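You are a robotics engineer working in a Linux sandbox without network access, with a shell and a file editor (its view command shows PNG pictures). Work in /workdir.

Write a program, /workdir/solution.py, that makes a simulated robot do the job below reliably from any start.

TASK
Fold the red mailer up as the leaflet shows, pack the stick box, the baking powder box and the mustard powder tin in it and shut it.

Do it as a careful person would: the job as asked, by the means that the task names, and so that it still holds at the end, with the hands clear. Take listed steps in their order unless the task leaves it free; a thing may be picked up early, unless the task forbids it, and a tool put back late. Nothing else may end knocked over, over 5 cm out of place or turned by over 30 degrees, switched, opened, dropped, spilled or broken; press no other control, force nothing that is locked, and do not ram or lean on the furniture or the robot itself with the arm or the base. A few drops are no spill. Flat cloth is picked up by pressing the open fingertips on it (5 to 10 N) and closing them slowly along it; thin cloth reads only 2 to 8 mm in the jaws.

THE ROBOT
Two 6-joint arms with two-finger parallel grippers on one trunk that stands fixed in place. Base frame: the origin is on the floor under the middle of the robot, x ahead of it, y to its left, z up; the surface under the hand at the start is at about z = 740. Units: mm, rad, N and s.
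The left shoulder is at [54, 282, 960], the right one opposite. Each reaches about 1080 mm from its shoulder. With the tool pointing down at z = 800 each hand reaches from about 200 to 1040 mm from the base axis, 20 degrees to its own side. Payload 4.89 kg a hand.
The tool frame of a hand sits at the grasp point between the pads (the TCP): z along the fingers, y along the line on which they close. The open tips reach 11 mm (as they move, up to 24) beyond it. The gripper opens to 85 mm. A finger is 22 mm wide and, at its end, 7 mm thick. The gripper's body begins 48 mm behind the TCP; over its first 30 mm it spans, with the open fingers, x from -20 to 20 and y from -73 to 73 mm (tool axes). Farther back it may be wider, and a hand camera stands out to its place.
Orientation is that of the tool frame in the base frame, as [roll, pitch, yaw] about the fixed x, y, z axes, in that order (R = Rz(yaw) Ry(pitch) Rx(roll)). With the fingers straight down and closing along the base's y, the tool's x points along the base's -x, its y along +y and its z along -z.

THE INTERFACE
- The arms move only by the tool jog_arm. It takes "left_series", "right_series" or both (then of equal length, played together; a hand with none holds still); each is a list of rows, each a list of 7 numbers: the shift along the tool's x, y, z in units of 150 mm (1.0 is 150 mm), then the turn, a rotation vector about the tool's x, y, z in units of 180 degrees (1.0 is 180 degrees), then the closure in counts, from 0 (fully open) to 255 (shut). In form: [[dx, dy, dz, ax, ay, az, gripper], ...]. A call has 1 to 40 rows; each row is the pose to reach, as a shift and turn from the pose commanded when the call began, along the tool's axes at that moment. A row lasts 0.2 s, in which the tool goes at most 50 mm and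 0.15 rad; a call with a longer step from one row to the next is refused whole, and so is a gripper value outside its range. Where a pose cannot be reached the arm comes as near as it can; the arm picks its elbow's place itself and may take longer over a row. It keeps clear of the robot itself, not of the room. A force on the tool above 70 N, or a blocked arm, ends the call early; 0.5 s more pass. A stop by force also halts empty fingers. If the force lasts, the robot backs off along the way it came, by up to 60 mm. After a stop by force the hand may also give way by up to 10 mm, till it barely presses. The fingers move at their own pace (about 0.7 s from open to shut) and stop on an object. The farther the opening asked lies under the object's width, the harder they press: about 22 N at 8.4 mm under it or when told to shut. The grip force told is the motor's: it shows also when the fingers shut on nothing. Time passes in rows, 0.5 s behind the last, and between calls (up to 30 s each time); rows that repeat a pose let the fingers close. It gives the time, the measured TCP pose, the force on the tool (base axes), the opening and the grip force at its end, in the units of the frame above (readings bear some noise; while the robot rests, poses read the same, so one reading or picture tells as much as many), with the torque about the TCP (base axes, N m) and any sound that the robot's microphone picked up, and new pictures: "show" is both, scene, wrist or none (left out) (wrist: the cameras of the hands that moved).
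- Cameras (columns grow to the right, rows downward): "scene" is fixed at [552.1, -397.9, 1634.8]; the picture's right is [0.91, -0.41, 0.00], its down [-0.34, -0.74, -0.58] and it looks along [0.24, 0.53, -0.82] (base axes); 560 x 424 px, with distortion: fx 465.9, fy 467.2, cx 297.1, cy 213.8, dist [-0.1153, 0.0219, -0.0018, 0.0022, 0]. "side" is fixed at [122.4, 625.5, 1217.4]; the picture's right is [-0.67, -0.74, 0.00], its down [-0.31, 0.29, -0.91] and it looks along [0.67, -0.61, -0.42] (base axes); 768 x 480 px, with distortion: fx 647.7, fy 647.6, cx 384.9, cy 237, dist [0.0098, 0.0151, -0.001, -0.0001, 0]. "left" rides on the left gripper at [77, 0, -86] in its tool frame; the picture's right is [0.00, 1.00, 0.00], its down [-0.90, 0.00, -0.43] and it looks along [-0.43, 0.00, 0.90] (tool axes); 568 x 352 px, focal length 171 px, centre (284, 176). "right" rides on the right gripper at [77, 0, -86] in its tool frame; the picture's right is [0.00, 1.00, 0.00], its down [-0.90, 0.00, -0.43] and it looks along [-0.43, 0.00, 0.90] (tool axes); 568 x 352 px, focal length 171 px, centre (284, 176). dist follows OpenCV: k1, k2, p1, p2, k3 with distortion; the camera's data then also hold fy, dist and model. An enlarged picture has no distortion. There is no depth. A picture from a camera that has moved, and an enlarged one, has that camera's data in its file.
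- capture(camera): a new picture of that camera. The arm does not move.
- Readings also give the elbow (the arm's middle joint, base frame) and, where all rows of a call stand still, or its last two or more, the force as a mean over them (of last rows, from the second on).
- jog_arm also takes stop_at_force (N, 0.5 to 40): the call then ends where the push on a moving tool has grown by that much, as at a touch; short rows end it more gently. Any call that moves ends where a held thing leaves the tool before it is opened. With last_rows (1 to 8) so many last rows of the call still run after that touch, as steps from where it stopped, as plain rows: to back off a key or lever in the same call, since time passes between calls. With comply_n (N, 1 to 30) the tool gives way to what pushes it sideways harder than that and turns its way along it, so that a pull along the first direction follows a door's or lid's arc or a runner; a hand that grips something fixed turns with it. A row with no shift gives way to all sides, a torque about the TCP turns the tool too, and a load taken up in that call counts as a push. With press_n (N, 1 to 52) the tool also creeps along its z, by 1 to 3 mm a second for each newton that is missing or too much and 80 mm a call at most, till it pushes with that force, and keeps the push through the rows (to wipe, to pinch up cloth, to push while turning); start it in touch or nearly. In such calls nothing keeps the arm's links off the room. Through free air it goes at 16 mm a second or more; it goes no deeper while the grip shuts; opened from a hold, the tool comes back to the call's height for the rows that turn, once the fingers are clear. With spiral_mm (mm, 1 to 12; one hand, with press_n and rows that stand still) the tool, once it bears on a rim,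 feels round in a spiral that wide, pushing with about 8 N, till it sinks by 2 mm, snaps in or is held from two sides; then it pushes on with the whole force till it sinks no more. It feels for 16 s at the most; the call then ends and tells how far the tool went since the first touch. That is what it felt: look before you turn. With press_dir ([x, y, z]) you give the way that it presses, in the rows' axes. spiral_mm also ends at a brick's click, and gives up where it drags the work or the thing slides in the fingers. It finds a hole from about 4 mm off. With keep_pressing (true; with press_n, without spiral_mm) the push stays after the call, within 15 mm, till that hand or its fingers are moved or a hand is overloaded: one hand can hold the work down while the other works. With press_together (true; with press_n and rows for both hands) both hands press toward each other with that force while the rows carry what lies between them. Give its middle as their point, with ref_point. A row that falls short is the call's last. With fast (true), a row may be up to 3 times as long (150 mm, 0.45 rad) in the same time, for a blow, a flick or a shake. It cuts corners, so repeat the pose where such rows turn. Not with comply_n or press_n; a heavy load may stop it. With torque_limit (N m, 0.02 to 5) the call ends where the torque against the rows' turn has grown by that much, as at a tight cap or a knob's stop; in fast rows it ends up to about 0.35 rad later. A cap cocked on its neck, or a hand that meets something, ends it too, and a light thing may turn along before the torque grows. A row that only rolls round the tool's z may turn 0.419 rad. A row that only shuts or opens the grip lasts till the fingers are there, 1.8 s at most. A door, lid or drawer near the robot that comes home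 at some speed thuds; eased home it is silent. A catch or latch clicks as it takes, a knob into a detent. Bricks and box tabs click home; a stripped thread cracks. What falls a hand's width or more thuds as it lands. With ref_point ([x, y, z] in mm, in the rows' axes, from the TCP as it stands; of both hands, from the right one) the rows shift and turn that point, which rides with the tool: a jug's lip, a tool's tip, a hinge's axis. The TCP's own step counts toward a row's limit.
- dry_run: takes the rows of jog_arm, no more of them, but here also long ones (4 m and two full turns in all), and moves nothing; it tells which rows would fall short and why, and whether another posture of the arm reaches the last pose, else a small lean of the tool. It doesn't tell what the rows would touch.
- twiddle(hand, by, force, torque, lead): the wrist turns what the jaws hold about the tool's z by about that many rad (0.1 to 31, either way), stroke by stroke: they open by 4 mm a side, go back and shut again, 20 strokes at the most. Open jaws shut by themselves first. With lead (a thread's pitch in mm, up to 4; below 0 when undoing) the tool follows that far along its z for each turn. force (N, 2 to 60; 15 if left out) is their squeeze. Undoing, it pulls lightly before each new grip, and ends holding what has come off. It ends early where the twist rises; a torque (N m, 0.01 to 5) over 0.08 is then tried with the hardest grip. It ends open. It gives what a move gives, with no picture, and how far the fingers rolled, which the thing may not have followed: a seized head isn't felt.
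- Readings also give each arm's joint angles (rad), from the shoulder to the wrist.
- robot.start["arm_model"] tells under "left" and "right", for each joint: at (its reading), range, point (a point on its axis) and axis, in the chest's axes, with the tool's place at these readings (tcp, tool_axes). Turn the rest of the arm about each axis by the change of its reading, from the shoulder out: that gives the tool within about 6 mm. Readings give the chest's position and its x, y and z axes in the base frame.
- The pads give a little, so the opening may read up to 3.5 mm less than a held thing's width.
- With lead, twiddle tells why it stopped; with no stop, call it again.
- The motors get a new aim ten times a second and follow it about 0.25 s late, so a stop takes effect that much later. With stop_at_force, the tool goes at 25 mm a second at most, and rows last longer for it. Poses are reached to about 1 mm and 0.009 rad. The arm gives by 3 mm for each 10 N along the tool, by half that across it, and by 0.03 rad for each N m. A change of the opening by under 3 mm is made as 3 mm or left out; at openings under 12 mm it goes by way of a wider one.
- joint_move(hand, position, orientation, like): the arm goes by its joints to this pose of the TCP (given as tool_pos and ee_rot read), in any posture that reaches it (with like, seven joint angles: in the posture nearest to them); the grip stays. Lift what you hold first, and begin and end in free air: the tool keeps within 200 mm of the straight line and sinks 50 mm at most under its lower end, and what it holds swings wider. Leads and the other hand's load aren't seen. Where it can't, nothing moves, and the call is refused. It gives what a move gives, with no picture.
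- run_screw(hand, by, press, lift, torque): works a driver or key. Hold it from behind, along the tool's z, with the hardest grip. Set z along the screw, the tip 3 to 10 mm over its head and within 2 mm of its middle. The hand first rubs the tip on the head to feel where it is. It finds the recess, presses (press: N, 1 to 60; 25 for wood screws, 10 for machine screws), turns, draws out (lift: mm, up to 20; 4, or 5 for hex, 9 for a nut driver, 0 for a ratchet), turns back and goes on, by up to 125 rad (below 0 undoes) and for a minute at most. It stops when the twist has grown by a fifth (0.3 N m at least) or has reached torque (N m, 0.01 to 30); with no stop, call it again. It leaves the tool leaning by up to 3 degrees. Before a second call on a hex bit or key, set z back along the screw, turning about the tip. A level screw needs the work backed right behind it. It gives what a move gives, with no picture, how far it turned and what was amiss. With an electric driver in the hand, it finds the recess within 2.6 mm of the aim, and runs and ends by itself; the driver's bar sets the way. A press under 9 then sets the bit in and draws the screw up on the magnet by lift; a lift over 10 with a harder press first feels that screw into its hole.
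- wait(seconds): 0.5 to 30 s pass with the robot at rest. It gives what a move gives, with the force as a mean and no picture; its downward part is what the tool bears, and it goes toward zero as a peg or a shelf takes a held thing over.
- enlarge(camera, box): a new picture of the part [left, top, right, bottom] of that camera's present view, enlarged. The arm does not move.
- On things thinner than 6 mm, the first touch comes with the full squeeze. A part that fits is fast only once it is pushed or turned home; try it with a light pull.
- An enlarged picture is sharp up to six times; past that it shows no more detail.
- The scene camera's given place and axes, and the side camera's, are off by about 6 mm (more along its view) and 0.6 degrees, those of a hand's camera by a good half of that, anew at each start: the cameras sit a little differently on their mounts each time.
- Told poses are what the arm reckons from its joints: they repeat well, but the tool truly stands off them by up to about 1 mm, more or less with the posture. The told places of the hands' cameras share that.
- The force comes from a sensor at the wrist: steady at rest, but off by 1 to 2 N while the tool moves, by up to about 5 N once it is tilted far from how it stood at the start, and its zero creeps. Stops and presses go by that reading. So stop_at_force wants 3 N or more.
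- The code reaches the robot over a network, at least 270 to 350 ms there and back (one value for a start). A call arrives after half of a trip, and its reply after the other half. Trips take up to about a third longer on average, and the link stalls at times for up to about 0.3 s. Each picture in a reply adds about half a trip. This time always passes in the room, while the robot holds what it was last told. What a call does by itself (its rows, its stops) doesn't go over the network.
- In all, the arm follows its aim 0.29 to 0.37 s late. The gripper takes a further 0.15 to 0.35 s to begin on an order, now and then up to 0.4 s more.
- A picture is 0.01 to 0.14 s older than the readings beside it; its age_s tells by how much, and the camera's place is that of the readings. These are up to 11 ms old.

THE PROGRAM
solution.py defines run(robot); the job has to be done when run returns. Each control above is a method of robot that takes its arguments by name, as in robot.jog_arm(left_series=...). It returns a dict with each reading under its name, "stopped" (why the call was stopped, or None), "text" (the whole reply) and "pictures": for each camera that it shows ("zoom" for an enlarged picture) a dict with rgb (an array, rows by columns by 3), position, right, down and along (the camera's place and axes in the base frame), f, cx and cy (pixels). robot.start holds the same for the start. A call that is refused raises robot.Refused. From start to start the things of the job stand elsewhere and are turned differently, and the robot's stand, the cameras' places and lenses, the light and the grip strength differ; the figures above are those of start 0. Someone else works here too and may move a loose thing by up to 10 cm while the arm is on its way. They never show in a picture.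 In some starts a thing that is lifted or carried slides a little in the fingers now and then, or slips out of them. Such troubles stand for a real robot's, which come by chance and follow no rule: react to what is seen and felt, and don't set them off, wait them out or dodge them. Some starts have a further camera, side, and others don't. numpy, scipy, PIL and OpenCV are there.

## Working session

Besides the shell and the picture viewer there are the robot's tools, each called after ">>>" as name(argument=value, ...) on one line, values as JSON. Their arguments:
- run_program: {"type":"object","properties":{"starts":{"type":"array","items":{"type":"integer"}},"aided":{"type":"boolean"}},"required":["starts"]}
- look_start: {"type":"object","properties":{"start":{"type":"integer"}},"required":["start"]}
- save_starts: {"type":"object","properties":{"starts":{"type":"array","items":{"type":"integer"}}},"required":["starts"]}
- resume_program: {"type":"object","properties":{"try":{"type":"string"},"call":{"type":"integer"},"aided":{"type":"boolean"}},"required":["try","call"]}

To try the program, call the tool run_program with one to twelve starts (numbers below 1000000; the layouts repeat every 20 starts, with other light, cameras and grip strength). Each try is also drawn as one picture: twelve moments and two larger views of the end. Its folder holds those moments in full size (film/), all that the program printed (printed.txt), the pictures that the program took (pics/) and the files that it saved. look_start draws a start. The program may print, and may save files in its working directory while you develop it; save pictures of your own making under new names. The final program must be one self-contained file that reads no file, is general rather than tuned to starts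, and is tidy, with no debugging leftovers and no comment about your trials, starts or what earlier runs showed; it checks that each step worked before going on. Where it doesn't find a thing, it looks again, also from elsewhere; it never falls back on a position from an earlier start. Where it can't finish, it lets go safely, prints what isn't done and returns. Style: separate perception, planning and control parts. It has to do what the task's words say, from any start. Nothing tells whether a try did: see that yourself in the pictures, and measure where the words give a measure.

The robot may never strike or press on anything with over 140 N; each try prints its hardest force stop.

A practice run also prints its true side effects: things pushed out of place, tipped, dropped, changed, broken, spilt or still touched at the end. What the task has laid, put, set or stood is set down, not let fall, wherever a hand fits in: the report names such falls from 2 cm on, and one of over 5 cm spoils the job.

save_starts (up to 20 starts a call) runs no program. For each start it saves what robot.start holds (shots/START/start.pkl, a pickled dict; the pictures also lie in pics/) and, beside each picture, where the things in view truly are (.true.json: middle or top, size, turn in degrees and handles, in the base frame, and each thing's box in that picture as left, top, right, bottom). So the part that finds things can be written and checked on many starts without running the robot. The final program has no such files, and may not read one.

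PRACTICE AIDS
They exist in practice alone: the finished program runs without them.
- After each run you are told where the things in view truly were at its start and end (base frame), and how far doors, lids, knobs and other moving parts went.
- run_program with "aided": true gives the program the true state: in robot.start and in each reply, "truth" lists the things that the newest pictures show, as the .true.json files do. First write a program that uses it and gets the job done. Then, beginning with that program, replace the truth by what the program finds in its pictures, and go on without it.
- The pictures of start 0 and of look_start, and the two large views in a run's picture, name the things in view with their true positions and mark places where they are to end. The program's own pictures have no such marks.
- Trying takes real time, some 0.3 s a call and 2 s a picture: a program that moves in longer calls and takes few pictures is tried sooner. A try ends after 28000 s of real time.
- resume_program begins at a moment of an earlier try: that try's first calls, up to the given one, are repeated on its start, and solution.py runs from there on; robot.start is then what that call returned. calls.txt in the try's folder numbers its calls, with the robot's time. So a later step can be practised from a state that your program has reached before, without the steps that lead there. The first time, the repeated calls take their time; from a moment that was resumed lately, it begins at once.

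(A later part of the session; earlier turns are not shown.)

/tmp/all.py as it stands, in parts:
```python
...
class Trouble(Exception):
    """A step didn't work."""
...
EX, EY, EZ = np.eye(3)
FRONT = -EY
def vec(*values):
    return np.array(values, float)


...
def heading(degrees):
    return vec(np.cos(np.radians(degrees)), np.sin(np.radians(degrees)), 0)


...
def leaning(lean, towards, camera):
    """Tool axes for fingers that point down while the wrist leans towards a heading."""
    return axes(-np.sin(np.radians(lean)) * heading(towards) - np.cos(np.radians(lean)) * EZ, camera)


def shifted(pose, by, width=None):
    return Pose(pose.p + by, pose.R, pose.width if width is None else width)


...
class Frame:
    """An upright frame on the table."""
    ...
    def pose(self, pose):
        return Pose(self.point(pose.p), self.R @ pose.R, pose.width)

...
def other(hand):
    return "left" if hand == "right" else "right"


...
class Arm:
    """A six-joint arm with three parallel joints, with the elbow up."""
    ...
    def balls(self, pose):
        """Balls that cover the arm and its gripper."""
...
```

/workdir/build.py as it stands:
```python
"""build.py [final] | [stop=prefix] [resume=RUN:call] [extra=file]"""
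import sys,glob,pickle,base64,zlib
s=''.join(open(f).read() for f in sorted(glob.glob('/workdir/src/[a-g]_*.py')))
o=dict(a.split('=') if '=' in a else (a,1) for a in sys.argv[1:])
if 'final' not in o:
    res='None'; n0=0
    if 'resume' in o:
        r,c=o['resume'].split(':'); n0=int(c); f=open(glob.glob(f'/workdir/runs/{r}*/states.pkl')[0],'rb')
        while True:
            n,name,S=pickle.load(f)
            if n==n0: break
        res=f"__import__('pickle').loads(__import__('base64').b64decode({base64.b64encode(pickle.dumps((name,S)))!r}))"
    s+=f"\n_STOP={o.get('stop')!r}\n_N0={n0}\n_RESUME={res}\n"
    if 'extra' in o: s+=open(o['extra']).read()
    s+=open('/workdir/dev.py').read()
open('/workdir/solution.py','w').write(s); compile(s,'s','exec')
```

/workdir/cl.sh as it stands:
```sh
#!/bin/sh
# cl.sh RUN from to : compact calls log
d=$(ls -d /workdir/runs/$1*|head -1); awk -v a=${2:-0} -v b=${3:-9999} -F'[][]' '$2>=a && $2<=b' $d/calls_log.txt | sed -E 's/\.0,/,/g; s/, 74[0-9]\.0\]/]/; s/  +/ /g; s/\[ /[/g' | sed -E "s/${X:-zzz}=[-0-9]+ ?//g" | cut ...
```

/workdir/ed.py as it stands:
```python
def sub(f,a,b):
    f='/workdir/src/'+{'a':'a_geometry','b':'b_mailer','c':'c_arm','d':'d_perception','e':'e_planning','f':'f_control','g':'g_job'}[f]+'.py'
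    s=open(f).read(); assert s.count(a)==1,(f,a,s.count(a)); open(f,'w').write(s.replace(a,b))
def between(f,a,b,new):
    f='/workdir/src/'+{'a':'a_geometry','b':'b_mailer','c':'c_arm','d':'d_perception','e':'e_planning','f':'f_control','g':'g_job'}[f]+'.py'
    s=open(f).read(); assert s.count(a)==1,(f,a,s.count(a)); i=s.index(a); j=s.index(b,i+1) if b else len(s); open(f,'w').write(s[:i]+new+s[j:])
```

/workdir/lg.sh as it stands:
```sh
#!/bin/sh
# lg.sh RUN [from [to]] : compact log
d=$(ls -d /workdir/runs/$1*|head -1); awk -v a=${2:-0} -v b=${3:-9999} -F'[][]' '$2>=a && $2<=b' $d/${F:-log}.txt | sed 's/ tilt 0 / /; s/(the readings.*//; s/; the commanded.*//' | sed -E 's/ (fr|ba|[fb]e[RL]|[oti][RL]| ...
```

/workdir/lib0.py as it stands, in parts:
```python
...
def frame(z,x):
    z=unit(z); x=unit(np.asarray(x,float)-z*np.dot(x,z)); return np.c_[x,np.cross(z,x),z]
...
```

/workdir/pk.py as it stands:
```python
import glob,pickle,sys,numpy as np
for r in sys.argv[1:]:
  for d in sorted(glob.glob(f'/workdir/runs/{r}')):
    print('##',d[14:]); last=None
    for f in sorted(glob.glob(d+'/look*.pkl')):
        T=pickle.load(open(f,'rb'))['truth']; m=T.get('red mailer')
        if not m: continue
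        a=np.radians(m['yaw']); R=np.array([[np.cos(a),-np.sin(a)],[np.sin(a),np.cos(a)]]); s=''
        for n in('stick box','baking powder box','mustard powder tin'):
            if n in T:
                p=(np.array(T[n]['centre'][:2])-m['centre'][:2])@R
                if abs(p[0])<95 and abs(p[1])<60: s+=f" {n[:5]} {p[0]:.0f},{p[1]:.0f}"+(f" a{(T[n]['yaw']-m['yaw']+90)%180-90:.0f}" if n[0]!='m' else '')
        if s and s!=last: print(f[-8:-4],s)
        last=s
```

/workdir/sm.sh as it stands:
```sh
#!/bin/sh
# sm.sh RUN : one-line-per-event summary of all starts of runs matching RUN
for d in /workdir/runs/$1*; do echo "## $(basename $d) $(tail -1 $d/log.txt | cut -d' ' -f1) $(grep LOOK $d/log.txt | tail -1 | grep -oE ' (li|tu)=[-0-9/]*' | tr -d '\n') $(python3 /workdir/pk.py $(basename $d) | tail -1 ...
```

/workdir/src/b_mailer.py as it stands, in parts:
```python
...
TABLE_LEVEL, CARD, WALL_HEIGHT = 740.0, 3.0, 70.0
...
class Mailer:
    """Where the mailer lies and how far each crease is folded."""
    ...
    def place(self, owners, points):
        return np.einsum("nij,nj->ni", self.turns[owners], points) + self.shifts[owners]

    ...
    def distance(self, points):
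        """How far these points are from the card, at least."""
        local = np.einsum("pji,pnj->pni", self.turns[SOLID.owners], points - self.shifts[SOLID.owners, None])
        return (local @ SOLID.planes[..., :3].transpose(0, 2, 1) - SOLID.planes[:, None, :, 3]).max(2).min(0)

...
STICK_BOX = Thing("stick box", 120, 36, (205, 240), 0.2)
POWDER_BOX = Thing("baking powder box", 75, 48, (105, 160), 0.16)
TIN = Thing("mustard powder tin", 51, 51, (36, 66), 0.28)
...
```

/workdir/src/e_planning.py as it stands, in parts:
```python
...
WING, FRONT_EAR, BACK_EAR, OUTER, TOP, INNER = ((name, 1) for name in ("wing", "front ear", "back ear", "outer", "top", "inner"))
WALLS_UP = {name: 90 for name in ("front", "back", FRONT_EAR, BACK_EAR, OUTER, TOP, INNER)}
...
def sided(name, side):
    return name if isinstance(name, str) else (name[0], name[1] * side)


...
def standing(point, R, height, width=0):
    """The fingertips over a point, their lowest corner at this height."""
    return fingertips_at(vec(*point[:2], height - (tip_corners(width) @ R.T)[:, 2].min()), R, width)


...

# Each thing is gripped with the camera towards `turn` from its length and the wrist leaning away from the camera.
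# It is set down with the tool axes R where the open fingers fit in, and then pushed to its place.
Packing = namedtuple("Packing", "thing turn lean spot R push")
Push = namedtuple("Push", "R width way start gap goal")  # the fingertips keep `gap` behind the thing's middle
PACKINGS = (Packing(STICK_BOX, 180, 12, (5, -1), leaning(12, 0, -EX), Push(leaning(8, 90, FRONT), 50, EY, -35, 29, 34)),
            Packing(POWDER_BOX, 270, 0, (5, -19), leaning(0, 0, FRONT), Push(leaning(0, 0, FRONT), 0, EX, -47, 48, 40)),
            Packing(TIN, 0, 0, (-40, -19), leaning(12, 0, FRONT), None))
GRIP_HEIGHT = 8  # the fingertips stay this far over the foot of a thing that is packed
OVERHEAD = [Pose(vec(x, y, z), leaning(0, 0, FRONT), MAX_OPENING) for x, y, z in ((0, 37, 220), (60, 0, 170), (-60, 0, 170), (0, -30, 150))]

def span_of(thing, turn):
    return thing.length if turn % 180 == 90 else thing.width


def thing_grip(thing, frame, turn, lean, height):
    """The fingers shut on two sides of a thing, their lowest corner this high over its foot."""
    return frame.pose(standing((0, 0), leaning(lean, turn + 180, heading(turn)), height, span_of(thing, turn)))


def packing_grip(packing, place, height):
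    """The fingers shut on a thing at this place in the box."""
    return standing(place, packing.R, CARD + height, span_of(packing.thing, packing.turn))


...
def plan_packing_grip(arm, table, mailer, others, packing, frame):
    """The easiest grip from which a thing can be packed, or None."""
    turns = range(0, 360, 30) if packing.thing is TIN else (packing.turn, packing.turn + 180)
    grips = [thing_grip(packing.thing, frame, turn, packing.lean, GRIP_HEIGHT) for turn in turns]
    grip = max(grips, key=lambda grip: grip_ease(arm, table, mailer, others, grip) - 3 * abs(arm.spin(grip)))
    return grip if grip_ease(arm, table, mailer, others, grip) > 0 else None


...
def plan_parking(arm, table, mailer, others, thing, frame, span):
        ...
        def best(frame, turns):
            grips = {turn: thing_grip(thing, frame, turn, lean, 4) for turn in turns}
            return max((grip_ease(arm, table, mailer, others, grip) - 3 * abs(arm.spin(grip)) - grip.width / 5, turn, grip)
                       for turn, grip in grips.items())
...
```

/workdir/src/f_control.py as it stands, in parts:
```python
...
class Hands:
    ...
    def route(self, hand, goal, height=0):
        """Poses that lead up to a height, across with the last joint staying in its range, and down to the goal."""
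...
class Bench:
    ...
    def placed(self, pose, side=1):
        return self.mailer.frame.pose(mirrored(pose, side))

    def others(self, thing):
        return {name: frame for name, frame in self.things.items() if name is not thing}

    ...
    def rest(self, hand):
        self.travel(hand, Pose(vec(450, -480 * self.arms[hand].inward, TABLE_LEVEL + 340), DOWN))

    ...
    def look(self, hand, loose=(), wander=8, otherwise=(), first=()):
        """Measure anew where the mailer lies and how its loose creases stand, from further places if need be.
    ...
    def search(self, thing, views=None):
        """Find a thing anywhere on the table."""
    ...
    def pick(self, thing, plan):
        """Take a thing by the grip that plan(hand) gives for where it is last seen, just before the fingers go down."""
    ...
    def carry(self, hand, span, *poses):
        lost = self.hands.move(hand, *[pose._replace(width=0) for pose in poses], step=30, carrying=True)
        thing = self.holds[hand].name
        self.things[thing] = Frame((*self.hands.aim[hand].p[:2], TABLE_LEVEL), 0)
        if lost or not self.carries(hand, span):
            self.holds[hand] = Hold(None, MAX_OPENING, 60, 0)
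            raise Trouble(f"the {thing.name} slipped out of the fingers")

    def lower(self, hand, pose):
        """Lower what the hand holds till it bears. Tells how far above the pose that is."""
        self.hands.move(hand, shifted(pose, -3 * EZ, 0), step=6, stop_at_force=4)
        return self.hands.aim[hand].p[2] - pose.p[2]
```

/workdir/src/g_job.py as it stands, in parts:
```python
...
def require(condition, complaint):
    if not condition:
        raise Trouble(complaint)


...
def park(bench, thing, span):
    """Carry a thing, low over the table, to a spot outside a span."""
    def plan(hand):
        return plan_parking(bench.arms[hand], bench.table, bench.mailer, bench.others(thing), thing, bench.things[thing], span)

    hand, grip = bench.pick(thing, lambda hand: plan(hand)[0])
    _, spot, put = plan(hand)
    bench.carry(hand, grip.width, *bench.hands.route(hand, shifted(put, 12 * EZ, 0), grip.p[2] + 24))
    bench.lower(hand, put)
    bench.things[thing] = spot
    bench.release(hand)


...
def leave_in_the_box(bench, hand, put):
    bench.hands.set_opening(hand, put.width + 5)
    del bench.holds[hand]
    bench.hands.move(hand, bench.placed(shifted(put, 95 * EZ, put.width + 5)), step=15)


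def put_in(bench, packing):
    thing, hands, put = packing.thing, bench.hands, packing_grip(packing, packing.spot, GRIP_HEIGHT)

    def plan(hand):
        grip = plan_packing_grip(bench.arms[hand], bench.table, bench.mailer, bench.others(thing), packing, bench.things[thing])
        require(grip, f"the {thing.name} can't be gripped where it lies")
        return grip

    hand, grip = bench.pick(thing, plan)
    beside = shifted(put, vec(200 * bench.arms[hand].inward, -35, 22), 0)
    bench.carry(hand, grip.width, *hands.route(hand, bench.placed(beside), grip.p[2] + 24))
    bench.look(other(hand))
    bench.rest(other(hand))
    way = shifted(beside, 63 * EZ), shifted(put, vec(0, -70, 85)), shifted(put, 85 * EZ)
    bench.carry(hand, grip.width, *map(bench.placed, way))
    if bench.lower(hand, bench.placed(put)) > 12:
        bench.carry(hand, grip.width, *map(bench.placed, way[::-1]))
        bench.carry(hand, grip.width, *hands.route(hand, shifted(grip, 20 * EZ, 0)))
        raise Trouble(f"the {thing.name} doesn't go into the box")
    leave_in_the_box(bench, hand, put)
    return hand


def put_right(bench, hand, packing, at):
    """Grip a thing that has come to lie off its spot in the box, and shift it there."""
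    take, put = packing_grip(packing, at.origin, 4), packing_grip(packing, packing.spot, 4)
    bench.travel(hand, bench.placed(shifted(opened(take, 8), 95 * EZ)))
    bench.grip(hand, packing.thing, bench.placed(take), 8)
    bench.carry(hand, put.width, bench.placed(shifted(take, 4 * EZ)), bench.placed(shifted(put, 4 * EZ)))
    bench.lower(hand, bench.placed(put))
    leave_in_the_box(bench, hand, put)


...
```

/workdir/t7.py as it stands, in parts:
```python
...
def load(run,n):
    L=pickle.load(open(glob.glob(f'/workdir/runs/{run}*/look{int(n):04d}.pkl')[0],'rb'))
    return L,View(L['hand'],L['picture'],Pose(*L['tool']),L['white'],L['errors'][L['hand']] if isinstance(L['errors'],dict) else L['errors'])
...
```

>>> run_program(starts=[19,3,4,0], aided=true)

```text
start 19: the program ran to its end; ended at 1207 s after 500 calls; force stops 1, the hardest at 70 N; side effects: gift powder on the floor; gift powder was dropped, not set down; baking powder box was let fall 5 cm into its place; picture: runs/081_start19/film.png
truly, at the start (base frame, mm): red mailer middle [694.0, -46.0, 741.0], turned -107.0 degrees; stick box middle [621.0, 217.0, 749.0], turned -93.0 degrees; red mailer inside top [697.0, -47.0, 743.0], turned -107.0 degrees; baking powder box middle [783.0, -430.0, 749.0], turned -148.0 degrees; mustard powder tin middle [821.0, -322.0, 749.0], turned -178.0 degrees; red mailer right inner wall middle [633.0, -241.0, 741.0], turned to 0.0 degrees (shut 90.0, open 0.0); red mailer left front ear middle [645.0, 95.0, 741.0], turned to -0.0 degrees (shut 90.0, open 0.0); red mailer right wall top middle [643.0, -207.0, 741.0], turned to 0.0 degrees (shut 90.0, open 0.0); red mailer left inner wall middle [755.0, 150.0, 741.0], turned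 to 0.0 degrees (shut 90.0, open 0.0); red mailer left wall top middle [744.0, 116.0, 741.0], turned to 0.0 degrees (shut 90.0, open 0.0); red mailer left outer wall middle [733.0, 80.0, 741.0], turned to -0.0 degrees (shut 90.0, open 0.0); red mailer right outer wall middle [654.0, -172.0, 741.0], turned to -0.0 degrees (shut 90.0, open 0.0); red mailer right front ear middle [573.0, -134.0, 741.0], turned to -0.0 degrees (shut 90.0, open 0.0); red mailer front wall middle [608.0, -19.0, 741.0], turned to 0.0 degrees (shut 90.0, open 0.0); red mailer right back ear middle [743.0, -187.0, 741.0], turned to 0.0 degrees (shut 90.0, open 0.0); red mailer left back ear middle [814.0, 43.0, 741.0], turned to 0.0 degrees (shut 90.0, open 0.0)
truly, at the end (base frame, mm): red mailer middle [650.0, -5.0, 741.0], turned -92.0 degrees; stick box middle [684.0, -9.0, 752.0], turned -92.0 degrees; red mailer inside top [654.0, -5.0, 743.0], turned -92.0 degrees; baking powder box middle [533.0, -25.0, 9.0], turned -129.0 degrees; mustard powder tin middle [740.0, -343.0, 749.0], turned -168.0 degrees; red mailer right lid wing middle [712.0, -94.0, 868.0], turned to 89.6 degrees (shut 90.0, open 0.0); red mailer right wall top middle [646.0, -100.0, 808.0], turned to 91.0 degrees (shut 90.0, open 0.0); red mailer tuck flap middle [761.0, -9.0, 931.0], turned to 40.2 degrees (shut 90.0, open 0.0); red mailer right outer wall middle [646.0, -103.0, 775.0], turned to 89.6 degrees (shut 90.0, open 0.0); red mailer lid middle [736.0, -8.0, 855.0], turned to -31.6 degrees (shut 90.0, open 0.0); red mailer right inner wall middle [646.0, -96.0, 775.0], turned to 88.3 degrees (shut 90.0, open 0.0); red mailer right back ear middle [678.0, -101.0, 774.0], turned to 89.5 degrees (shut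 90.0, open 0.0); red mailer right front ear middle [615.0, -98.0, 774.0], turned to 89.5 degrees (shut 90.0, open 0.0); red mailer back wall middle [707.0, -7.0, 775.0], turned to 89.5 degrees (shut 90.0, open 0.0); red mailer front wall middle [593.0, -2.0, 775.0], turned to 89.6 degrees (shut 90.0, open 0.0); red mailer left lid wing middle [719.0, 81.0, 868.0], turned to 88.4 degrees (shut 90.0, open 0.0)
truly, parts that move: red mailer right inner wall turns from 90 (shut) to 0 (open) degrees: 0 at the start, -0.4 to 139.1 on the way, 88.3 at the end; red mailer left front ear turns from 90 (shut) to 0 (open) degrees: -0 at the start, -11.8 to 162 on the way, 89.5 at the end; red mailer right wall top turns from 90 (shut) to 0 (open) degrees: 0 at the start, -2.2 to 94.1 on the way, 91 at the end; red mailer left inner wall turns from 90 (shut) to 0 (open) degrees: 0 at the start, 0 to 137.8 on the way, 88.4 at the end; red mailer left wall top turns from 90 (shut) to 0 (open) degrees: 0 at the start, -2.2 to 93.9 on the way, 91 at the end; red mailer left outer wall turns from 90 (shut) to 0 (open) degrees: -0 at the start, -0 to 90.6 on the way, 89.6 at the end; red mailer right outer wall turns from 90 (shut) to 0 (open) degrees: -0 at the start, -0 to 90.5 on the way, 89.6 at the end; red mailer right front ear turns from 90 (shut) to 0 (open) degrees: -0 at the start, -11.7 to 162.3 on the way, 89.5 at the end
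pack the things: the baking powder box slipped out of the fingers
pack the things: the baking powder box isn't to be found
pack the things: the baking powder box isn't to be found
pack the things: the baking powder box isn't to be found
Not done: pack the things; shut the lid

start 3: the program ran to its end; ended at 1137 s after 438 calls; force stops 0; side effects: none; picture: runs/081_start3/film.png
truly, at the start (base frame, mm): red mailer middle [589.0, -41.0, 741.0], turned -79.0 degrees; stick box middle [727.0, 240.0, 749.0], turned 179.0 degrees; red mailer inside top [593.0, -40.0, 743.0], turned -79.0 degrees; baking powder box middle [676.0, -363.0, 749.0], turned -67.0 degrees; mustard powder tin middle [510.0, -275.0, 749.0], turned 58.0 degrees; red mailer right inner wall middle [627.0, -243.0, 741.0], turned to 0.0 degrees (shut 90.0, open 0.0); red mailer left inner wall middle [550.0, 160.0, 741.0], turned to 0.0 degrees (shut 90.0, open 0.0); red mailer right front ear middle [524.0, -176.0, 741.0], turned to -0.0 degrees (shut 90.0, open 0.0); red mailer left back ear middle [653.0, 94.0, 741.0], turned to 0.0 degrees (shut 90.0, open 0.0); red mailer right wall top middle [621.0, -207.0, 741.0], turned to 0.0 degrees (shut 90.0, open 0.0); red mailer left wall top middle [557.0, 125.0, 741.0], turned to 0.0 degrees (shut 90.0, open 0.0); red mailer left lid wing middle [743.0, 102.0, 741.0], turned to 0.0 degrees (shut 90.0, open 0.0); red mailer left outer wall middle [564.0, 89.0, 741.0], turned to -0.0 degrees (shut 90.0, open 0.0); red mailer right outer wall middle [614.0, -171.0, 741.0], turned to -0.0 degrees (shut 90.0, open 0.0); red mailer left front ear middle [479.0, 60.0, 741.0], turned to -0.0 degrees (shut 90.0, open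 0.0); red mailer right back ear middle [698.0, -142.0, 741.0], turned to 0.0 degrees (shut 90.0, open 0.0)
truly, at the end (base frame, mm): red mailer middle [609.0, -5.0, 741.0], turned -94.0 degrees; stick box middle [636.0, -11.0, 752.0], turned 86.0 degrees; red mailer inside top [613.0, -5.0, 743.0], turned -94.0 degrees; baking powder box middle [584.0, -47.0, 752.0], turned -96.0 degrees; mustard powder tin middle [591.0, 36.0, 752.0], turned 73.0 degrees
truly, parts that move: red mailer right inner wall turns from 90 (shut) to 0 (open) degrees: 0 at the start, 0 to 138 on the way, 87.9 at the end; red mailer left inner wall turns from 90 (shut) to 0 (open) degrees: 0 at the start, 0 to 137 on the way, 89.8 at the end; red mailer right front ear turns from 90 (shut) to 0 (open) degrees: -0 at the start, -11.6 to 163.1 on the way, 89.5 at the end; red mailer left back ear turns from 90 (shut) to 0 (open) degrees: 0 at the start, -15.9 to 160.4 on the way, 89.5 at the end; red mailer right wall top turns from 90 (shut) to 0 (open) degrees: 0 at the start, -2.2 to 94.5 on the way, 91.5 at the end; red mailer left wall top turns from 90 (shut) to 0 (open) degrees: 0 at the start, -2.2 to 93.9 on the way, 89.6 at the end; red mailer left lid wing turns from 90 (shut) to 0 (open) degrees: 0 at the start, -2.7 to 171.3 on the way, 89.8 at the end; red mailer left outer wall turns from 90 (shut) to 0 (open) degrees: -0 at the start, -0 to 91.5 on the way, 89.6 at the end
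The mailer is folded, packed and shut.

start 4: the program ran to its end; ended at 1102 s after 421 calls; force stops 0; side effects: none; picture: runs/081_start4/film.png
truly, at the start (base frame, mm): red mailer middle [660.0, -72.0, 741.0], turned -61.0 degrees; stick box middle [758.0, 355.0, 749.0], turned 21.0 degrees; red mailer inside top [664.0, -70.0, 743.0], turned -61.0 degrees; baking powder box middle [555.0, -313.0, 749.0], turned 175.0 degrees; mustard powder tin middle [784.0, -423.0, 749.0], turned 146.0 degrees; red mailer left inner wall middle [561.0, 108.0, 741.0], turned to 0.0 degrees (shut 90.0, open 0.0); red mailer left wall top middle [579.0, 76.0, 741.0], turned to 0.0 degrees (shut 90.0, open 0.0); red mailer left outer wall middle [596.0, 44.0, 741.0], turned to -0.0 degrees (shut 90.0, open 0.0); red mailer right inner wall middle [759.0, -252.0, 741.0], turned to 0.0 degrees (shut 90.0, open 0.0); red mailer left front ear middle [525.0, -10.0, 741.0], turned to -0.0 degrees (shut 90.0, open 0.0); red mailer left back ear middle [680.0, 76.0, 741.0], turned to 0.0 degrees (shut 90.0, open 0.0); red mailer right front ear middle [641.0, -220.0, 741.0], turned to -0.0 degrees (shut 90.0, open 0.0); red mailer right wall top middle [742.0, -220.0, 741.0], turned to 0.0 degrees (shut 90.0, open 0.0); red mailer right outer wall middle [724.0, -188.0, 741.0], turned to -0.0 degrees (shut 90.0, open 0.0); red mailer left lid wing middle [762.0, 112.0, 741.0], turned to 0.0 degrees (shut 90.0, open 0.0); red mailer front wall middle [582.0, -115.0, 741.0], turned to 0.0 degrees (shut 90.0, open 0.0)
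truly, at the end (base frame, mm): red mailer middle [600.0, 1.0, 741.0], turned -89.0 degrees; stick box middle [632.0, -2.0, 752.0], turned -89.0 degrees; red mailer inside top [604.0, 1.0, 743.0], turned -89.0 degrees; baking powder box middle [581.0, -42.0, 752.0], turned -91.0 degrees; mustard powder tin middle [581.0, 40.0, 752.0], turned 150.0 degrees
truly, parts that move: red mailer left inner wall turns from 90 (shut) to 0 (open) degrees: 0 at the start, 0 to 136.1 on the way, 89.6 at the end; red mailer left wall top turns from 90 (shut) to 0 (open) degrees: 0 at the start, -2.2 to 94.2 on the way, 89.8 at the end; red mailer left outer wall turns from 90 (shut) to 0 (open) degrees: -0 at the start, -0 to 90.5 on the way, 89.6 at the end; red mailer right inner wall turns from 90 (shut) to 0 (open) degrees: 0 at the start, 0 to 136.4 on the way, 88.5 at the end; red mailer left front ear turns from 90 (shut) to 0 (open) degrees: -0 at the start, -11.3 to 161.7 on the way, 89.5 at the end; red mailer left back ear turns from 90 (shut) to 0 (open) degrees: 0 at the start, -15.8 to 160.1 on the way, 89.5 at the end; red mailer right front ear turns from 90 (shut) to 0 (open) degrees: -0 at the start, -11.5 to 161.4 on the way, 89.5 at the end; red mailer right wall top turns from 90 (shut) to 0 (open) degrees: 0 at the start, -2.2 to 93.9 on the way, 90.9 at the end
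The mailer is folded, packed and shut.

start 0: the program ran to its end; ended at 1182 s after 435 calls; force stops 0; side effects: none; picture: runs/081_start0/film.png
truly, at the start (base frame, mm): red mailer middle [694.0, 46.0, 741.0], turned -81.0 degrees; stick box middle [784.0, 383.0, 749.0], turned 92.0 degrees; red mailer inside top [698.0, 47.0, 743.0], turned -81.0 degrees; baking powder box middle [971.0, -245.0, 749.0], turned 135.0 degrees; mustard powder tin middle [931.0, -143.0, 749.0], turned -16.0 degrees; red mailer right front ear middle [626.0, -87.0, 741.0], turned to -0.0 degrees (shut 90.0, open 0.0); red mailer right inner wall middle [727.0, -156.0, 741.0], turned to 0.0 degrees (shut 90.0, open 0.0); red mailer left inner wall middle [661.0, 249.0, 741.0], turned to 0.0 degrees (shut 90.0, open 0.0); red mailer right wall top middle [721.0, -121.0, 741.0], turned to 0.0 degrees (shut 90.0, open 0.0); red mailer left front ear middle [587.0, 150.0, 741.0], turned to -0.0 degrees (shut 90.0, open 0.0); red mailer left wall top middle [667.0, 213.0, 741.0], turned to 0.0 degrees (shut 90.0, open 0.0); red mailer left outer wall middle [673.0, 176.0, 741.0], turned to -0.0 degrees (shut 90.0, open 0.0); red mailer right outer wall middle [715.0, -84.0, 741.0], turned to -0.0 degrees (shut 90.0, open 0.0); red mailer left back ear middle [762.0, 179.0, 741.0], turned to 0.0 degrees (shut 90.0, open 0.0); red mailer front wall middle [606.0, 32.0, 741.0], turned to 0.0 degrees (shut 90.0, open 0.0); red mailer right back ear middle [801.0, -58.0, 741.0], turned to 0.0 degrees (shut 90.0, open 0.0)
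truly, at the end (base frame, mm): red mailer middle [648.0, -4.0, 741.0], turned -92.0 degrees; stick box middle [678.0, -11.0, 752.0], turned -92.0 degrees; red mailer inside top [652.0, -4.0, 743.0], turned -92.0 degrees; baking powder box middle [623.0, -50.0, 752.0], turned -94.0 degrees; mustard powder tin middle [628.0, 35.0, 752.0], turned 130.0 degrees
truly, parts that move: red mailer right front ear turns from 90 (shut) to 0 (open) degrees: -0 at the start, -12.1 to 162.3 on the way, 89.5 at the end; red mailer right inner wall turns from 90 (shut) to 0 (open) degrees: 0 at the start, 0 to 137.5 on the way, 88.5 at the end; red mailer left inner wall turns from 90 (shut) to 0 (open) degrees: 0 at the start, 0 to 136.8 on the way, 89.8 at the end; red mailer right wall top turns from 90 (shut) to 0 (open) degrees: 0 at the start, -2.2 to 94 on the way, 90.9 at the end; red mailer left front ear turns from 90 (shut) to 0 (open) degrees: -0 at the start, -12.2 to 162.1 on the way, 89.5 at the end; red mailer left wall top turns from 90 (shut) to 0 (open) degrees: 0 at the start, -2.1 to 94 on the way, 89.6 at the end; red mailer left outer wall turns from 90 (shut) to 0 (open) degrees: -0 at the start, -0 to 91.1 on the way, 89.6 at the end; red mailer right outer wall turns from 90 (shut) to 0 (open) degrees: -0 at the start, -0 to 90.5 on the way, 89.6 at the end
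The mailer is folded, packed and shut.
```

```bash
cd /workdir; ./sm.sh 081; ./lg.sh 081_start19 340 420 | cut -c1-200
```

```text
## 081_start0 [434]  li=91/91 tu=88/88 0434  stick 6,30 a0 bakin 47,-23 a-2 musta -38,-21 | The mailer is folded, packed and shut.|
## 081_start19 [500]  li=-34/-32 tu=41/40 0369  stick 3,34 a0 | pack the things: the baking powder box slipped out of the fingers|pack the things: the baking powder box isn't to be found|pack the things: the baking powder box isn't to be found|pack the things: the baking powder box isn't to be found|Not done: pack the things; shut the lid|
[247] STOP stopped in row 1 (left hand): the force on the tool passed its limit at 70 N (the readings are from after the stop); the commande
[381] TROUBLE put_in the baking powder box slipped out of the fingers
[429] TROUBLE search the baking powder box isn't to be found
[429] TROUBLE pick the baking powder box isn't to be found
[429] TROUBLE put_in the baking powder box isn't to be found
[459] TROUBLE search the baking powder box isn't to be found
## 081_start3 [437]  li=91/91 tu=88/88 0437  stick 4,27 a0 bakin 44,-22 a-2 musta -40,-21 | The mailer is folded, packed and shut.|
## 081_start4 [420]  li=91/91 tu=88/88 0420  stick 4,32 a0 bakin 43,-20 a-2 musta -39,-18 | The mailer is folded, packed and shut.|
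[344] LOOK r sup 0.70 mis 0.004 0.5s at [648.6 -2.4 -92.3] err [-0.4 1.6 -0.3] li=-34/-32 tu=41 
[344] ===== pack the things
[344] > put_in
[344] > pick stick box
[348] THING stick 0.99 [619.7 328.3] 0 0.94 [619.5 328.9] 0 true [620, 327, 749] 0.0 tilt 0
[350] THING stick 0.99 [620.3 327.7] 180 0.95 [620.9 327.4] 0 true [620, 327, 749] 0.0 tilt 0
[355] LOOK r sup 0.68 mis 0.006 0.4s at [648.5 -2.6 -92.1] err [-0.5 1.4 -0.1] li=-34 tu=41/40 
[362] LOOK l sup 0.85 mis 0.004 0.4s at [649.6 -4.1 -92.2] err [0.6 0.9 -0.2] li=-34/-32 tu=41/40 
[362] THING stick 0.93 [649.3 -6.8] 88 0.93 [650.2 -6.8] 88 true [649, -7, 752] -92.0 tilt 0
[369] LOOK l sup 0.84 mis 0.001 0.4s at [650.2 -4.7 -92.2] err [0.2 0.3 -0.2] li=-34/-32 tu=41/40 
[369] THING stick 0.91 [686. -8.9] 89 0.90 [686.4 -8.2] 88 true [684, -9, 752] -92.0 tilt 0
[369] > put_in
[369] > pick baking powder box
[371] THING bakin 0.98 [782.1 -429.5] 33 0.95 [782.6 -429.3] 33 true [783, -430, 749] -148.0 tilt 0
[373] THING bakin 0.96 [783.1 -430. ] 33 0.90 [784.1 -431.1] 33 true [783, -430, 749] -148.0 tilt 0
[379] LOOK l sup 0.87 mis 0.002 0.4s at [650.8 -5.4 -92.1] err [0.8 -0.4 -0.1] li=-33 tu=40/40 
[381] heard: thud
[381] TROUBLE put_in the baking powder box slipped out of the fingers
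[381] > recover
[386] LOOK r sup 0.68 mis 0.010 0.8s at [649.5 -2.4 -92.4] err [-0.5 2.6 -0.4] li=-34/-32 tu=41/40 
[386] ===== pack the things
[388] LOOK r sup 0.79 mis 0.003 0.4s at [649.8 -3.3 -92.2] err [-0.2 1.7 -0.2] li=-33/-32 tu=41/40 
[388] THING stick 0.92 [685.3 -9. ] 88 0.89 [685.7 -8.6] 88 true [684, -9, 752] -92.0 tilt 0
[389] LOOK r sup 0.79 mis 0.005 0.4s at [649.6 -3.4 -92.3] err [-0.4 1.6 -0.3] li=-33/-32 tu=41/40 
[391] LOOK r sup 0.80 mis 0.018 0.4s at [649.2 -2.3 -92.2] err [-0.8 2.7 -0.2] li=-33/-32 tu=41/40 
[393] LOOK r sup 0.77 mis 0.008 0.4s at [650.1 -3.7 -92.2] err [0.1 1.3 -0.2] li=-33/-32 tu=41/40 
[395] LOOK r sup 0.72 mis 0.016 0.4s at [649.7 -3.8 -92.2] err [-0.3 1.2 -0.2] li=-33/-32 tu=41/40 
[395] > put_in
[395] > pick baking powder box
[399] THING bakin 0.57 [504.5 515.1] -14 true [533, -25, 9] -129.0 tilt 180
[403] THING bakin 0.14 [1126.9 555.8] 28 true [533, -25, 9] -129.0 tilt 180
[403] > search baking powder box
[411] THING bakin 0.05 [976.9 857.8] 64 true [533, -25, 9] -129.0 tilt 180
```

View /workdir/runs/081_start19/film.png

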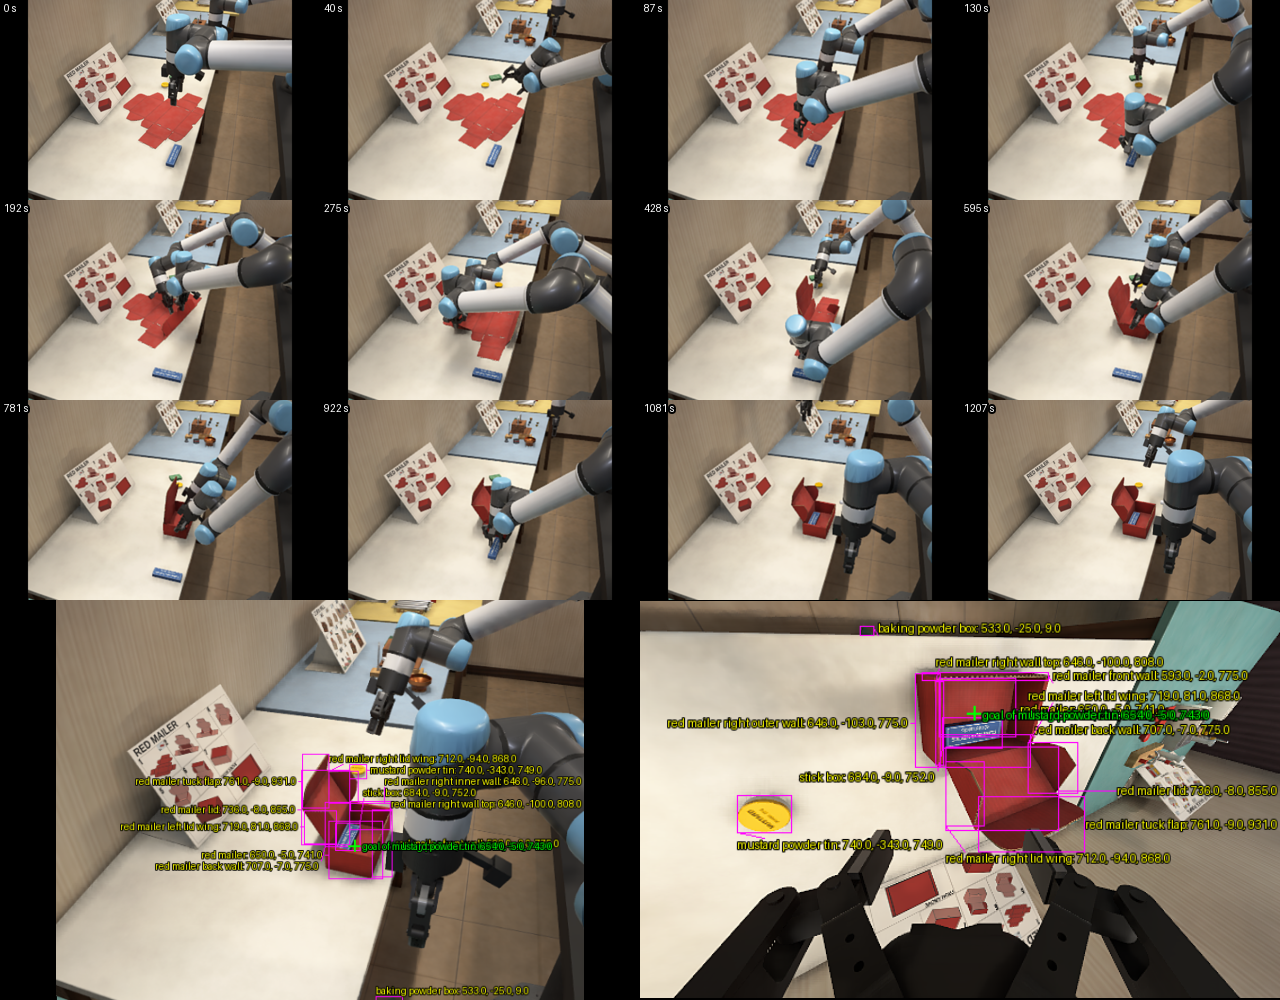

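```bash
cd /workdir; X='(li|tu|w[RL]|[fb]e[RL]|fr|ba|[oti][RL])' ./cl.sh 081_start19 372 384; grep -E "^ *38[0-2]" runs/081_start19/calls.txt | cut -c1-400; grep CAL runs/081_start19/log.txt | cut -c1-250; grep -l "slipped" runs/*/printed.txt
```

```text
[372] r 10 [419.5 148.2 68.5] F [1.3 1.2 0.7] w 85.3 [650, -5] -92.0 0 
[374] r 10 [419.3 149.2 54.4] F [0.8 0.9 0.3] w 85.3 [650, -5] -92.0 0 
[375] r 4 [420.1 149.7 18.9] F [0.5 0.7 0.4] w 85.3 [650, -5] -92.0 0 
[376] r 2 [420.2 149.5 22.5] F [0.2 0.6 -0.3] w 74.8 [650, -5] -92.0 0 
[377] r 18 [204.7 -53.2 46.3] F [1.5 1.1 -0.5] w 74.8 [650, -5] -92.0 0 
[378] l 10 [-164.2 1.5 252.7] F [0.8 -1.7 -1.7] w 85.3 [650, -5] -92.0 0 
[380] l 18 [-478.1 -217.2 340.5] F [0.7 -0.8 -0.7] w 85.3 [650, -5] -92.0 0 
[381] r 13 [4.4 -65.4 109.7] F [0.4 0.2 0.3] w 0.0 [650, -5] -92.0 0 
[382] r 2 [4.7 -65. 109.8] F [0.4 1.4 0.2] w 85.3 [650, -5] -92.0 0 
[383] r 4 [5. -65.2 169.2] F [0.7 0.7 -0.2] w 85.3 [650, -5] -92.0 0 
[384] r 2 [4.2 -66. 239.1] F [0.9 0.6 -0.1] w 85.3 [650, -5] -92.0 0 
380 983.8 s jog_arm
381 987.3 s jog_arm
382 989.8 s jog_arm
[21] CAL [-2.6  0.2  5.2  0.2  0.1  0.1] at [ 693.7  -45.7 -107.3] err [-0.3  0.3 -0.3] tilt 0  table 550.0 998.0 -678.0 562.0
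[36] CAL [ 1.4  1.4 -4.7 -0.2 -0.1  0.3] at [ 692.5  -45.2 -107.2] err [-1.5  0.8 -0.2] tilt 0  table 550.0 998.0 -678.0 562.0
runs/062_start1/printed.txt
runs/069_start12/printed.txt
runs/081_start19/printed.txt
```

```bash
cd /workdir; ls runs/062_start1 | grep -v look | head; for r in 062_start1 069_start12; do echo "## $r"; cat runs/$r/printed.txt | head -5; n=$(grep -m1 "slipped" runs/$r/log.txt | grep -oE "^\[[0-9]+" | tr -d '['); ./lg.sh $r $((n-10)) $((n+12)) | cut -c1-150; X='(li|tu|w[RL]|[fb]e[RL]|fr|ba|[oti][RL])' ./cl.sh $r $((n-6)) $((n+1)); done; ls runs | wc -l; grep -l "pack the things" runs/*/log.txt | wc -l
```

```text
calls.txt
calls_log.txt
film
film.png
log.txt
pics
printed.txt
solution.py
states.pkl
## 062_start1
pack the things: the baking powder box slipped out of the fingers
The mailer is folded, packed and shut.
[359] LOOK r sup 0.83 mis 0.019 0.5s at [533.8 -1.4 -88.3] err [-0.2 -0.4 -0.3] li=-34/-32 tu=40/40 
[359] THING bakin 0.34 [631.9 -317.8] 118 0.32 [624. -304.6] 151 true [620, -333, 749] 0.0 tilt 0
[359] > put_in
[359] > pick baking powder box
[361] THING bakin 0.97 [619.8 -333.6] 0 0.97 [619.9 -333.4] -179 true [620, -333, 749] 0.0 tilt 0
[368] TROUBLE put_in the baking powder box slipped out of the fingers
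[368] > recover
[371] LOOK r sup 0.78 mis 0.004 1.0s at [535.4 -0.6 -88.2] err [1.4 0.4 -0.2] li=-33/-32 tu=41/40 
[371] ===== pack the things
[373] LOOK r sup 0.81 mis 0.010 0.5s at [534.3 -1.4 -88.1] err [0.3 -0.4 -0.1] li=-33/-32 tu=41/40 
[373] THING stick 0.93 [569.5 -5. ] 92 0.92 [569.5 -5. ] 92 true [567, -4, 752] 93.0 tilt 0
[374] LOOK r sup 0.81 mis 0.015 0.5s at [534.1 -1. -88.3] err [0.1 -0. -0.3] li=-33/-32 tu=41/40 
[374] THING bakin 0.52 [600.6 -295.8] -162 0.48 [597.2 -293.3] 176 true [592, -313, 749] 15.0 tilt 0
[374] > put_in
[374] > pick baking powder box
[376] THING bakin 0.97 [592.8 -313.2] 14 0.97 [592.4 -312.9] 15 true [592, -313, 749] 15.0 tilt 0
[378] THING bakin 0.98 [592.8 -313.3] 14 0.91 [592.7 -314.3] 16 true [592, -313, 749] 15.0 tilt 0
[362] r 18 [334.5 76.2 68.7] F [-0.5 0.8 -0.3] w 85.2 [534, -1] -88.0 0 
[364] r 10 [335.1 75.7 54.3] F [-0.6 -0.2 -0.7] w 85.2 [534, -1] -88.0 0 
[365] r 4 [335.3 75.9 19.2] F [0.1 -0.4 -0.4] w 85.2 [534, -1] -88.0 0 
[366] r 2 [335. 75.9 22.4] F [-0.2 0.3 -0.5] w 75.2 [534, -1] -88.0 0 
[367] r 18 [285.9 13.5 46.9] F [0.9 0.1 0. ] w 24.0 [534, -1] -88.0 0 
[368] r 11 [204.9 -90.1 47.9] F [0.1 0.4 -0.5] w 0.0 [534, -1] -88.0 0 
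[369] r 2 [205. -89.6 118.1] F [0.1 -0.1 -0.6] w 0.0 [534, -1] -88.0 0 
## 069_start12
pack the things: the baking powder box slipped out of the fingers
The mailer is folded, packed and shut.
[352] LOOK l sup 0.84 mis 0.003 0.5s at [609.8 3.7 -89.7] err [0.8 -0.3 0.3] li=-33 tu=40/40 
[354] TROUBLE put_in the baking powder box slipped out of the fingers
[354] > recover
[359] LOOK r sup 0.85 mis 0.019 0.8s at [609.1 5.2 -89.8] err [0.1 1.2 0.2] li=-33/-32 tu=41/40 
[359] ===== pack the things
[362] LOOK l sup 0.86 mis 0.007 0.4s at [609.2 4.7 -89.9] err [0.2 0.7 0.1] li=-33/-32 tu=41/40 
[362] THING stick 0.93 [646.3 2.2] 90 0.90 [644. 2.5] 90 true [643, 1, 752] 90.0 tilt 0
[365] LOOK r sup 0.93 mis 0.015 0.4s at [609.1 3.7 -89.8] err [0.1 -0.3 0.2] li=-34/-32 tu=41/40 
[365] THING bakin 0.96 [556.2 -199.1] 89 0.94 [556.5 -200.8] 89 true [557, -202, 749] 89.0 tilt 0
[348] r 2 [339. 42.9 22.3] F [-0.1 0.2 1.7] w 75.2 [609, 4] -90.0 0 
[349] r 18 [204.9 -53.9 47.1] F [0.7 0.9 1.7] w 74.8 [609, 4] -90.0 0 
[350] l 10 [-0.2 35.8 220. ] F [0.7 0.6 0.4] w 85.2 [609, 4] -90.0 0 
[351] l 9 [-165.7 7.7 252.6] F [-0.2 0.5 2.2] w 85.2 [609, 4] -90.0 0 
[353] l 18 [-476.9 -157.9 340. ] F [0.7 0.7 -0.2] w 85.2 [609, 4] -90.0 0 
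[354] r 13 [4.1 -19.2 109.2] F [0.1 -0.2 1.3] w 0.0 [609, 4] -90.0 0 
[355] r 2 [4.2 -19.2 109.3] F [0.5 -0.4 1.4] w 85.2 [609, 4] -90.0 0 
112
37
```

```bash
cd /workdir; cat > t11.py <<'EOF'
import glob,re,os
for d in sorted(glob.glob('runs/0[6-8]*')):
    if not os.path.exists(d+'/calls_log.txt'): continue
    L=[]
    for l in open(d+'/calls_log.txt'):
        m=re.match(r'\[(\d+)\] (\w) (\d+) (\S*) ?\[([^\]]*)\] F \[([^\]]*)\] w (\S+)',l)
        if m: L.append((int(m[1]),m[2],int(m[3]),[float(x) for x in m[5].split()],[float(x) for x in m[6].split()],float(m[7])))
    log=open(d+'/log.txt').read()
    m=re.search(r'\[(\d+)\] ===== pack',log)
    if not m: continue
    n0=int(m[1]); out=[]
    for a,b in zip(L,L[1:]):
        if a[0]>n0 and a[1]==b[1] and abs(a[3][0])<60 and abs(a[3][1])<40 and a[3][2]<60 and 3<b[5]-a[5]<8 and a[2]>5:
            out.append(f"w{a[5]:.0f} z{a[3][2]:.1f} F{a[4][2]:.0f}")
    print(d[5:],' | '.join(out))
EOF
python3 t11.py
```

```text
062_start0 w36 z36.0 F0 | w75 z25.2 F2 | w51 z33.1 F2
062_start1 w36 z36.0 F1 | w75 z24.2 F0
062_start5 w35 z35.5 F0 | w75 z33.9 F1 | w50 z34.8 F0
064_start6 w36 z35.9 F1 | w75 z25.6 F2 | w50 z34.0 F2
064_start7 w36 z35.5 F-0 | w75 z25.5 F1 | w50 z33.4 F-0
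064_start9 w36 z35.1 F2 | w75 z30.4 F2 | w51 z34.6 F1
068_start8 
069_start1 w36 z39.6 F1 | w75 z25.3 F1 | w51 z34.2 F0
069_start10 w36 z36.2 F1 | w75 z26.6 F2 | w51 z34.3 F2
069_start11 w35 z35.3 F1 | w75 z25.6 F0 | w51 z32.9 F0
069_start12 w36 z41.3 F-1 | w75 z25.0 F1 | w50 z34.5 F3
069_start2 w35 z35.8 F2 | w76 z25.6 F0 | w51 z34.0 F0
069_start3 w35 z35.7 F-0 | w75 z25.2 F1 | w51 z34.7 F1
070_start12 
071_start12 w75 z25.1 F1 | w51 z35.0 F1
072_start12 w51 z36.3 F2
073_start14 w36 z35.8 F1 | w75 z25.6 F-0 | w51 z35.5 F1
073_start15 w35 z35.0 F0 | w75 z25.7 F1 | w51 z35.6 F1
073_start16 w35 z36.0 F1 | w75 z25.8 F0
073_start17 w35 z35.5 F1 | w75 z25.5 F1 | w50 z35.4 F-0
073_start18 w35 z36.5 F0 | w75 z24.2 F1 | w51 z35.9 F1
073_start19 w35 z41.3 F0 | w75 z24.6 F0 | w51 z36.4 F2Traceback (most recent call last):
  File "/workdir/t11.py", line 8, in <module>
    log=open(d+'/log.txt').read()
        ~~~~^^^^^^^^^^^^^^
FileNotFoundError: [Errno 2] No such file or directory: 'runs/077_start13/log.txt'
```

```bash
cd /workdir; cat > t12.py <<'EOF'
import glob
exec(''.join(open(f).read() for f in sorted(glob.glob('/workdir/src/[a-g]_*.py'))))
import pickle
S=pickle.load(open('shots/0/start.pkl','rb'))
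arms={h:Arm(m,S['chest position']) for h,m in S['arm_model'].items()}
F=Frame((600,0,740),-np.pi/2)
for lid,wing in ((-26,85),(-33,90)):
  m=Mailer(F,{**{sided(n,s):90 for n in WALLS_UP for s in (1,-1)},'lid':lid,'tuck':42,WING:wing,sided(WING,-1):wing})
  for p in PACKINGS:
    put=packing_grip(p,p.spot,3)
    o=[]
    for dy in (0,-10,-20,-30,-45,-60):
        w=[]
        for h in arms:
            c=1e9
            for x in np.linspace(200*arms[h].inward,0,21):
                b=arms[h].balls(F.pose(shifted(put,vec(x,dy,85))))
                c=min(c,(m.distance(b[:,:3])-b[:,3]).min())
            w.append(round(c))
        o.append(f'{dy}:{w}')
    print(lid,p.thing.name[:5],*o)
EOF
python3 t12.py
```

```text
-26 stick 0:[-25, -24] -10:[-16, -16] -20:[-8, -7] -30:[0, 1] -45:[13, 13] -60:[20, 20]
-26 bakin 0:[17, 17] -10:[18, 18] -20:[18, 18] -30:[18, 18] -45:[18, 18] -60:[18, 18]
-26 musta 0:[18, 18] -10:[18, 18] -20:[18, 18] -30:[18, 18] -45:[18, 18] -60:[18, 18]
-33 stick 0:[-15, -15] -10:[-7, -7] -20:[2, 2] -30:[10, 10] -45:[20, 20] -60:[20, 20]
-33 bakin 0:[18, 18] -10:[18, 18] -20:[18, 18] -30:[18, 18] -45:[18, 18] -60:[18, 18]
-33 musta 0:[18, 18] -10:[18, 18] -20:[18, 18] -30:[18, 18] -45:[18, 18] -60:[18, 18]
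```

```bash
cd /workdir; cat > e_.py <<'EOF'
from ed import *
between('e','# Each thing is gripped with the camera','OVERHEAD =','''# Each thing is gripped with the camera towards `turn` from its length and the wrist leaning away from the camera.
# It passes the wings `ahead` of its spot, is set down with the tool axes R where the fingers fit in, and is pushed to its place.
Packing = namedtuple("Packing", "thing turn lean ahead spot R push")
Push = namedtuple("Push", "R width way start gap goal")  # the fingertips keep `gap` behind the thing's middle
PACKINGS = (Packing(STICK_BOX, 180, 12, 50, (5, -1), leaning(12, 0, -EX), Push(leaning(8, 90, FRONT), 50, EY, -35, 29, 34)),
            Packing(POWDER_BOX, 270, 0, 0, (5, -19), leaning(0, 0, FRONT), Push(leaning(0, 0, FRONT), 0, EX, -47, 48, 40)),
            Packing(TIN, 0, 0, 0, (-39, -19), leaning(12, 0, FRONT), None))
GRIP_HEIGHT = 3  # the fingertips stay this far over the foot of a thing
''')
sub('e','''def thing_grip(thing, frame, turn, lean, height):
    """The fingers shut on two sides of a thing, their lowest corner this high over its foot."""
    return frame.pose(standing((0, 0), leaning(lean, turn + 180, heading(turn)), height, span_of(thing, turn)))


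def packing_grip(packing, place, height):
    """The fingers shut on a thing at this place in the box."""
    return standing(place, packing.R, CARD + height, span_of(packing.thing, packing.turn))
''','''def thing_grip(thing, frame, turn, lean):
    """The fingers shut on two sides of a thing."""
    return frame.pose(standing((0, 0), leaning(lean, turn + 180, heading(turn)), GRIP_HEIGHT, span_of(thing, turn)))


def packing_grip(packing, place):
    """The fingers shut on a thing at this place in the box."""
    return standing(place, packing.R, CARD + GRIP_HEIGHT, span_of(packing.thing, packing.turn))


def way_in(packing, side):
    """From low beside the box, over its side wall and down to just above the other things."""
    put = packing_grip(packing, packing.spot)
    beside, ahead = 200 * side * EX, packing.ahead * FRONT
    return [shifted(put, offset + height * EZ) for offset, height in ((beside + ahead, 25), (beside + ahead, 85), (ahead, 85), (0, 85), (0, 32))]
''')
sub('e','frame, turn, packing.lean, GRIP_HEIGHT)','frame, turn, packing.lean)')
sub('e','thing_grip(thing, frame, turn, lean, 4)','thing_grip(thing, frame, turn, lean)')
between('g','def put_in','def put_right','''def put_in(bench, packing):
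    thing, hands, put = packing.thing, bench.hands, packing_grip(packing, packing.spot)

    def plan(hand):
        grip = plan_packing_grip(bench.arms[hand], bench.table, bench.mailer, bench.others(thing), packing, bench.things[thing])
        require(grip, f"the {thing.name} can't be gripped where it lies")
        return grip

    hand, grip = bench.pick(thing, plan)
    bench.look(other(hand))
    bench.rest(other(hand))
    way = [bench.placed(pose) for pose in way_in(packing, bench.arms[hand].inward)]
    bench.carry(hand, grip.width, *hands.route(hand, way[0], grip.p[2] + CARRYING_HEIGHT), *way[1:])
    if bench.lower(hand, bench.placed(put)) > 15:
        bench.carry(hand, grip.width, *way[::-1])
        bench.carry(hand, grip.width, *hands.route(hand, shifted(grip, CARRYING_HEIGHT * EZ)))
        raise Trouble(f"the {thing.name} doesn't go into the box")
    leave_in_the_box(bench, hand, put)
    return hand


''')
sub('g','packing_grip(packing, at.origin, 4), packing_grip(packing, packing.spot, 4)','packing_grip(packing, at.origin), packing_grip(packing, packing.spot)')
sub('g','shifted(put, 12 * EZ, 0), grip.p[2] + 24))','shifted(put, 15 * EZ), grip.p[2] + CARRYING_HEIGHT))')
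sub('e','''GRIP_HEIGHT = 3  # the fingertips stay this far over the foot of a thing
''','''GRIP_HEIGHT = 3  # the fingertips stay this far over the foot of a thing
CARRYING_HEIGHT = 28
''')
EOF
python3 e_.py; python3 build.py resume=081_start19:344
```

```text
(no output)
```

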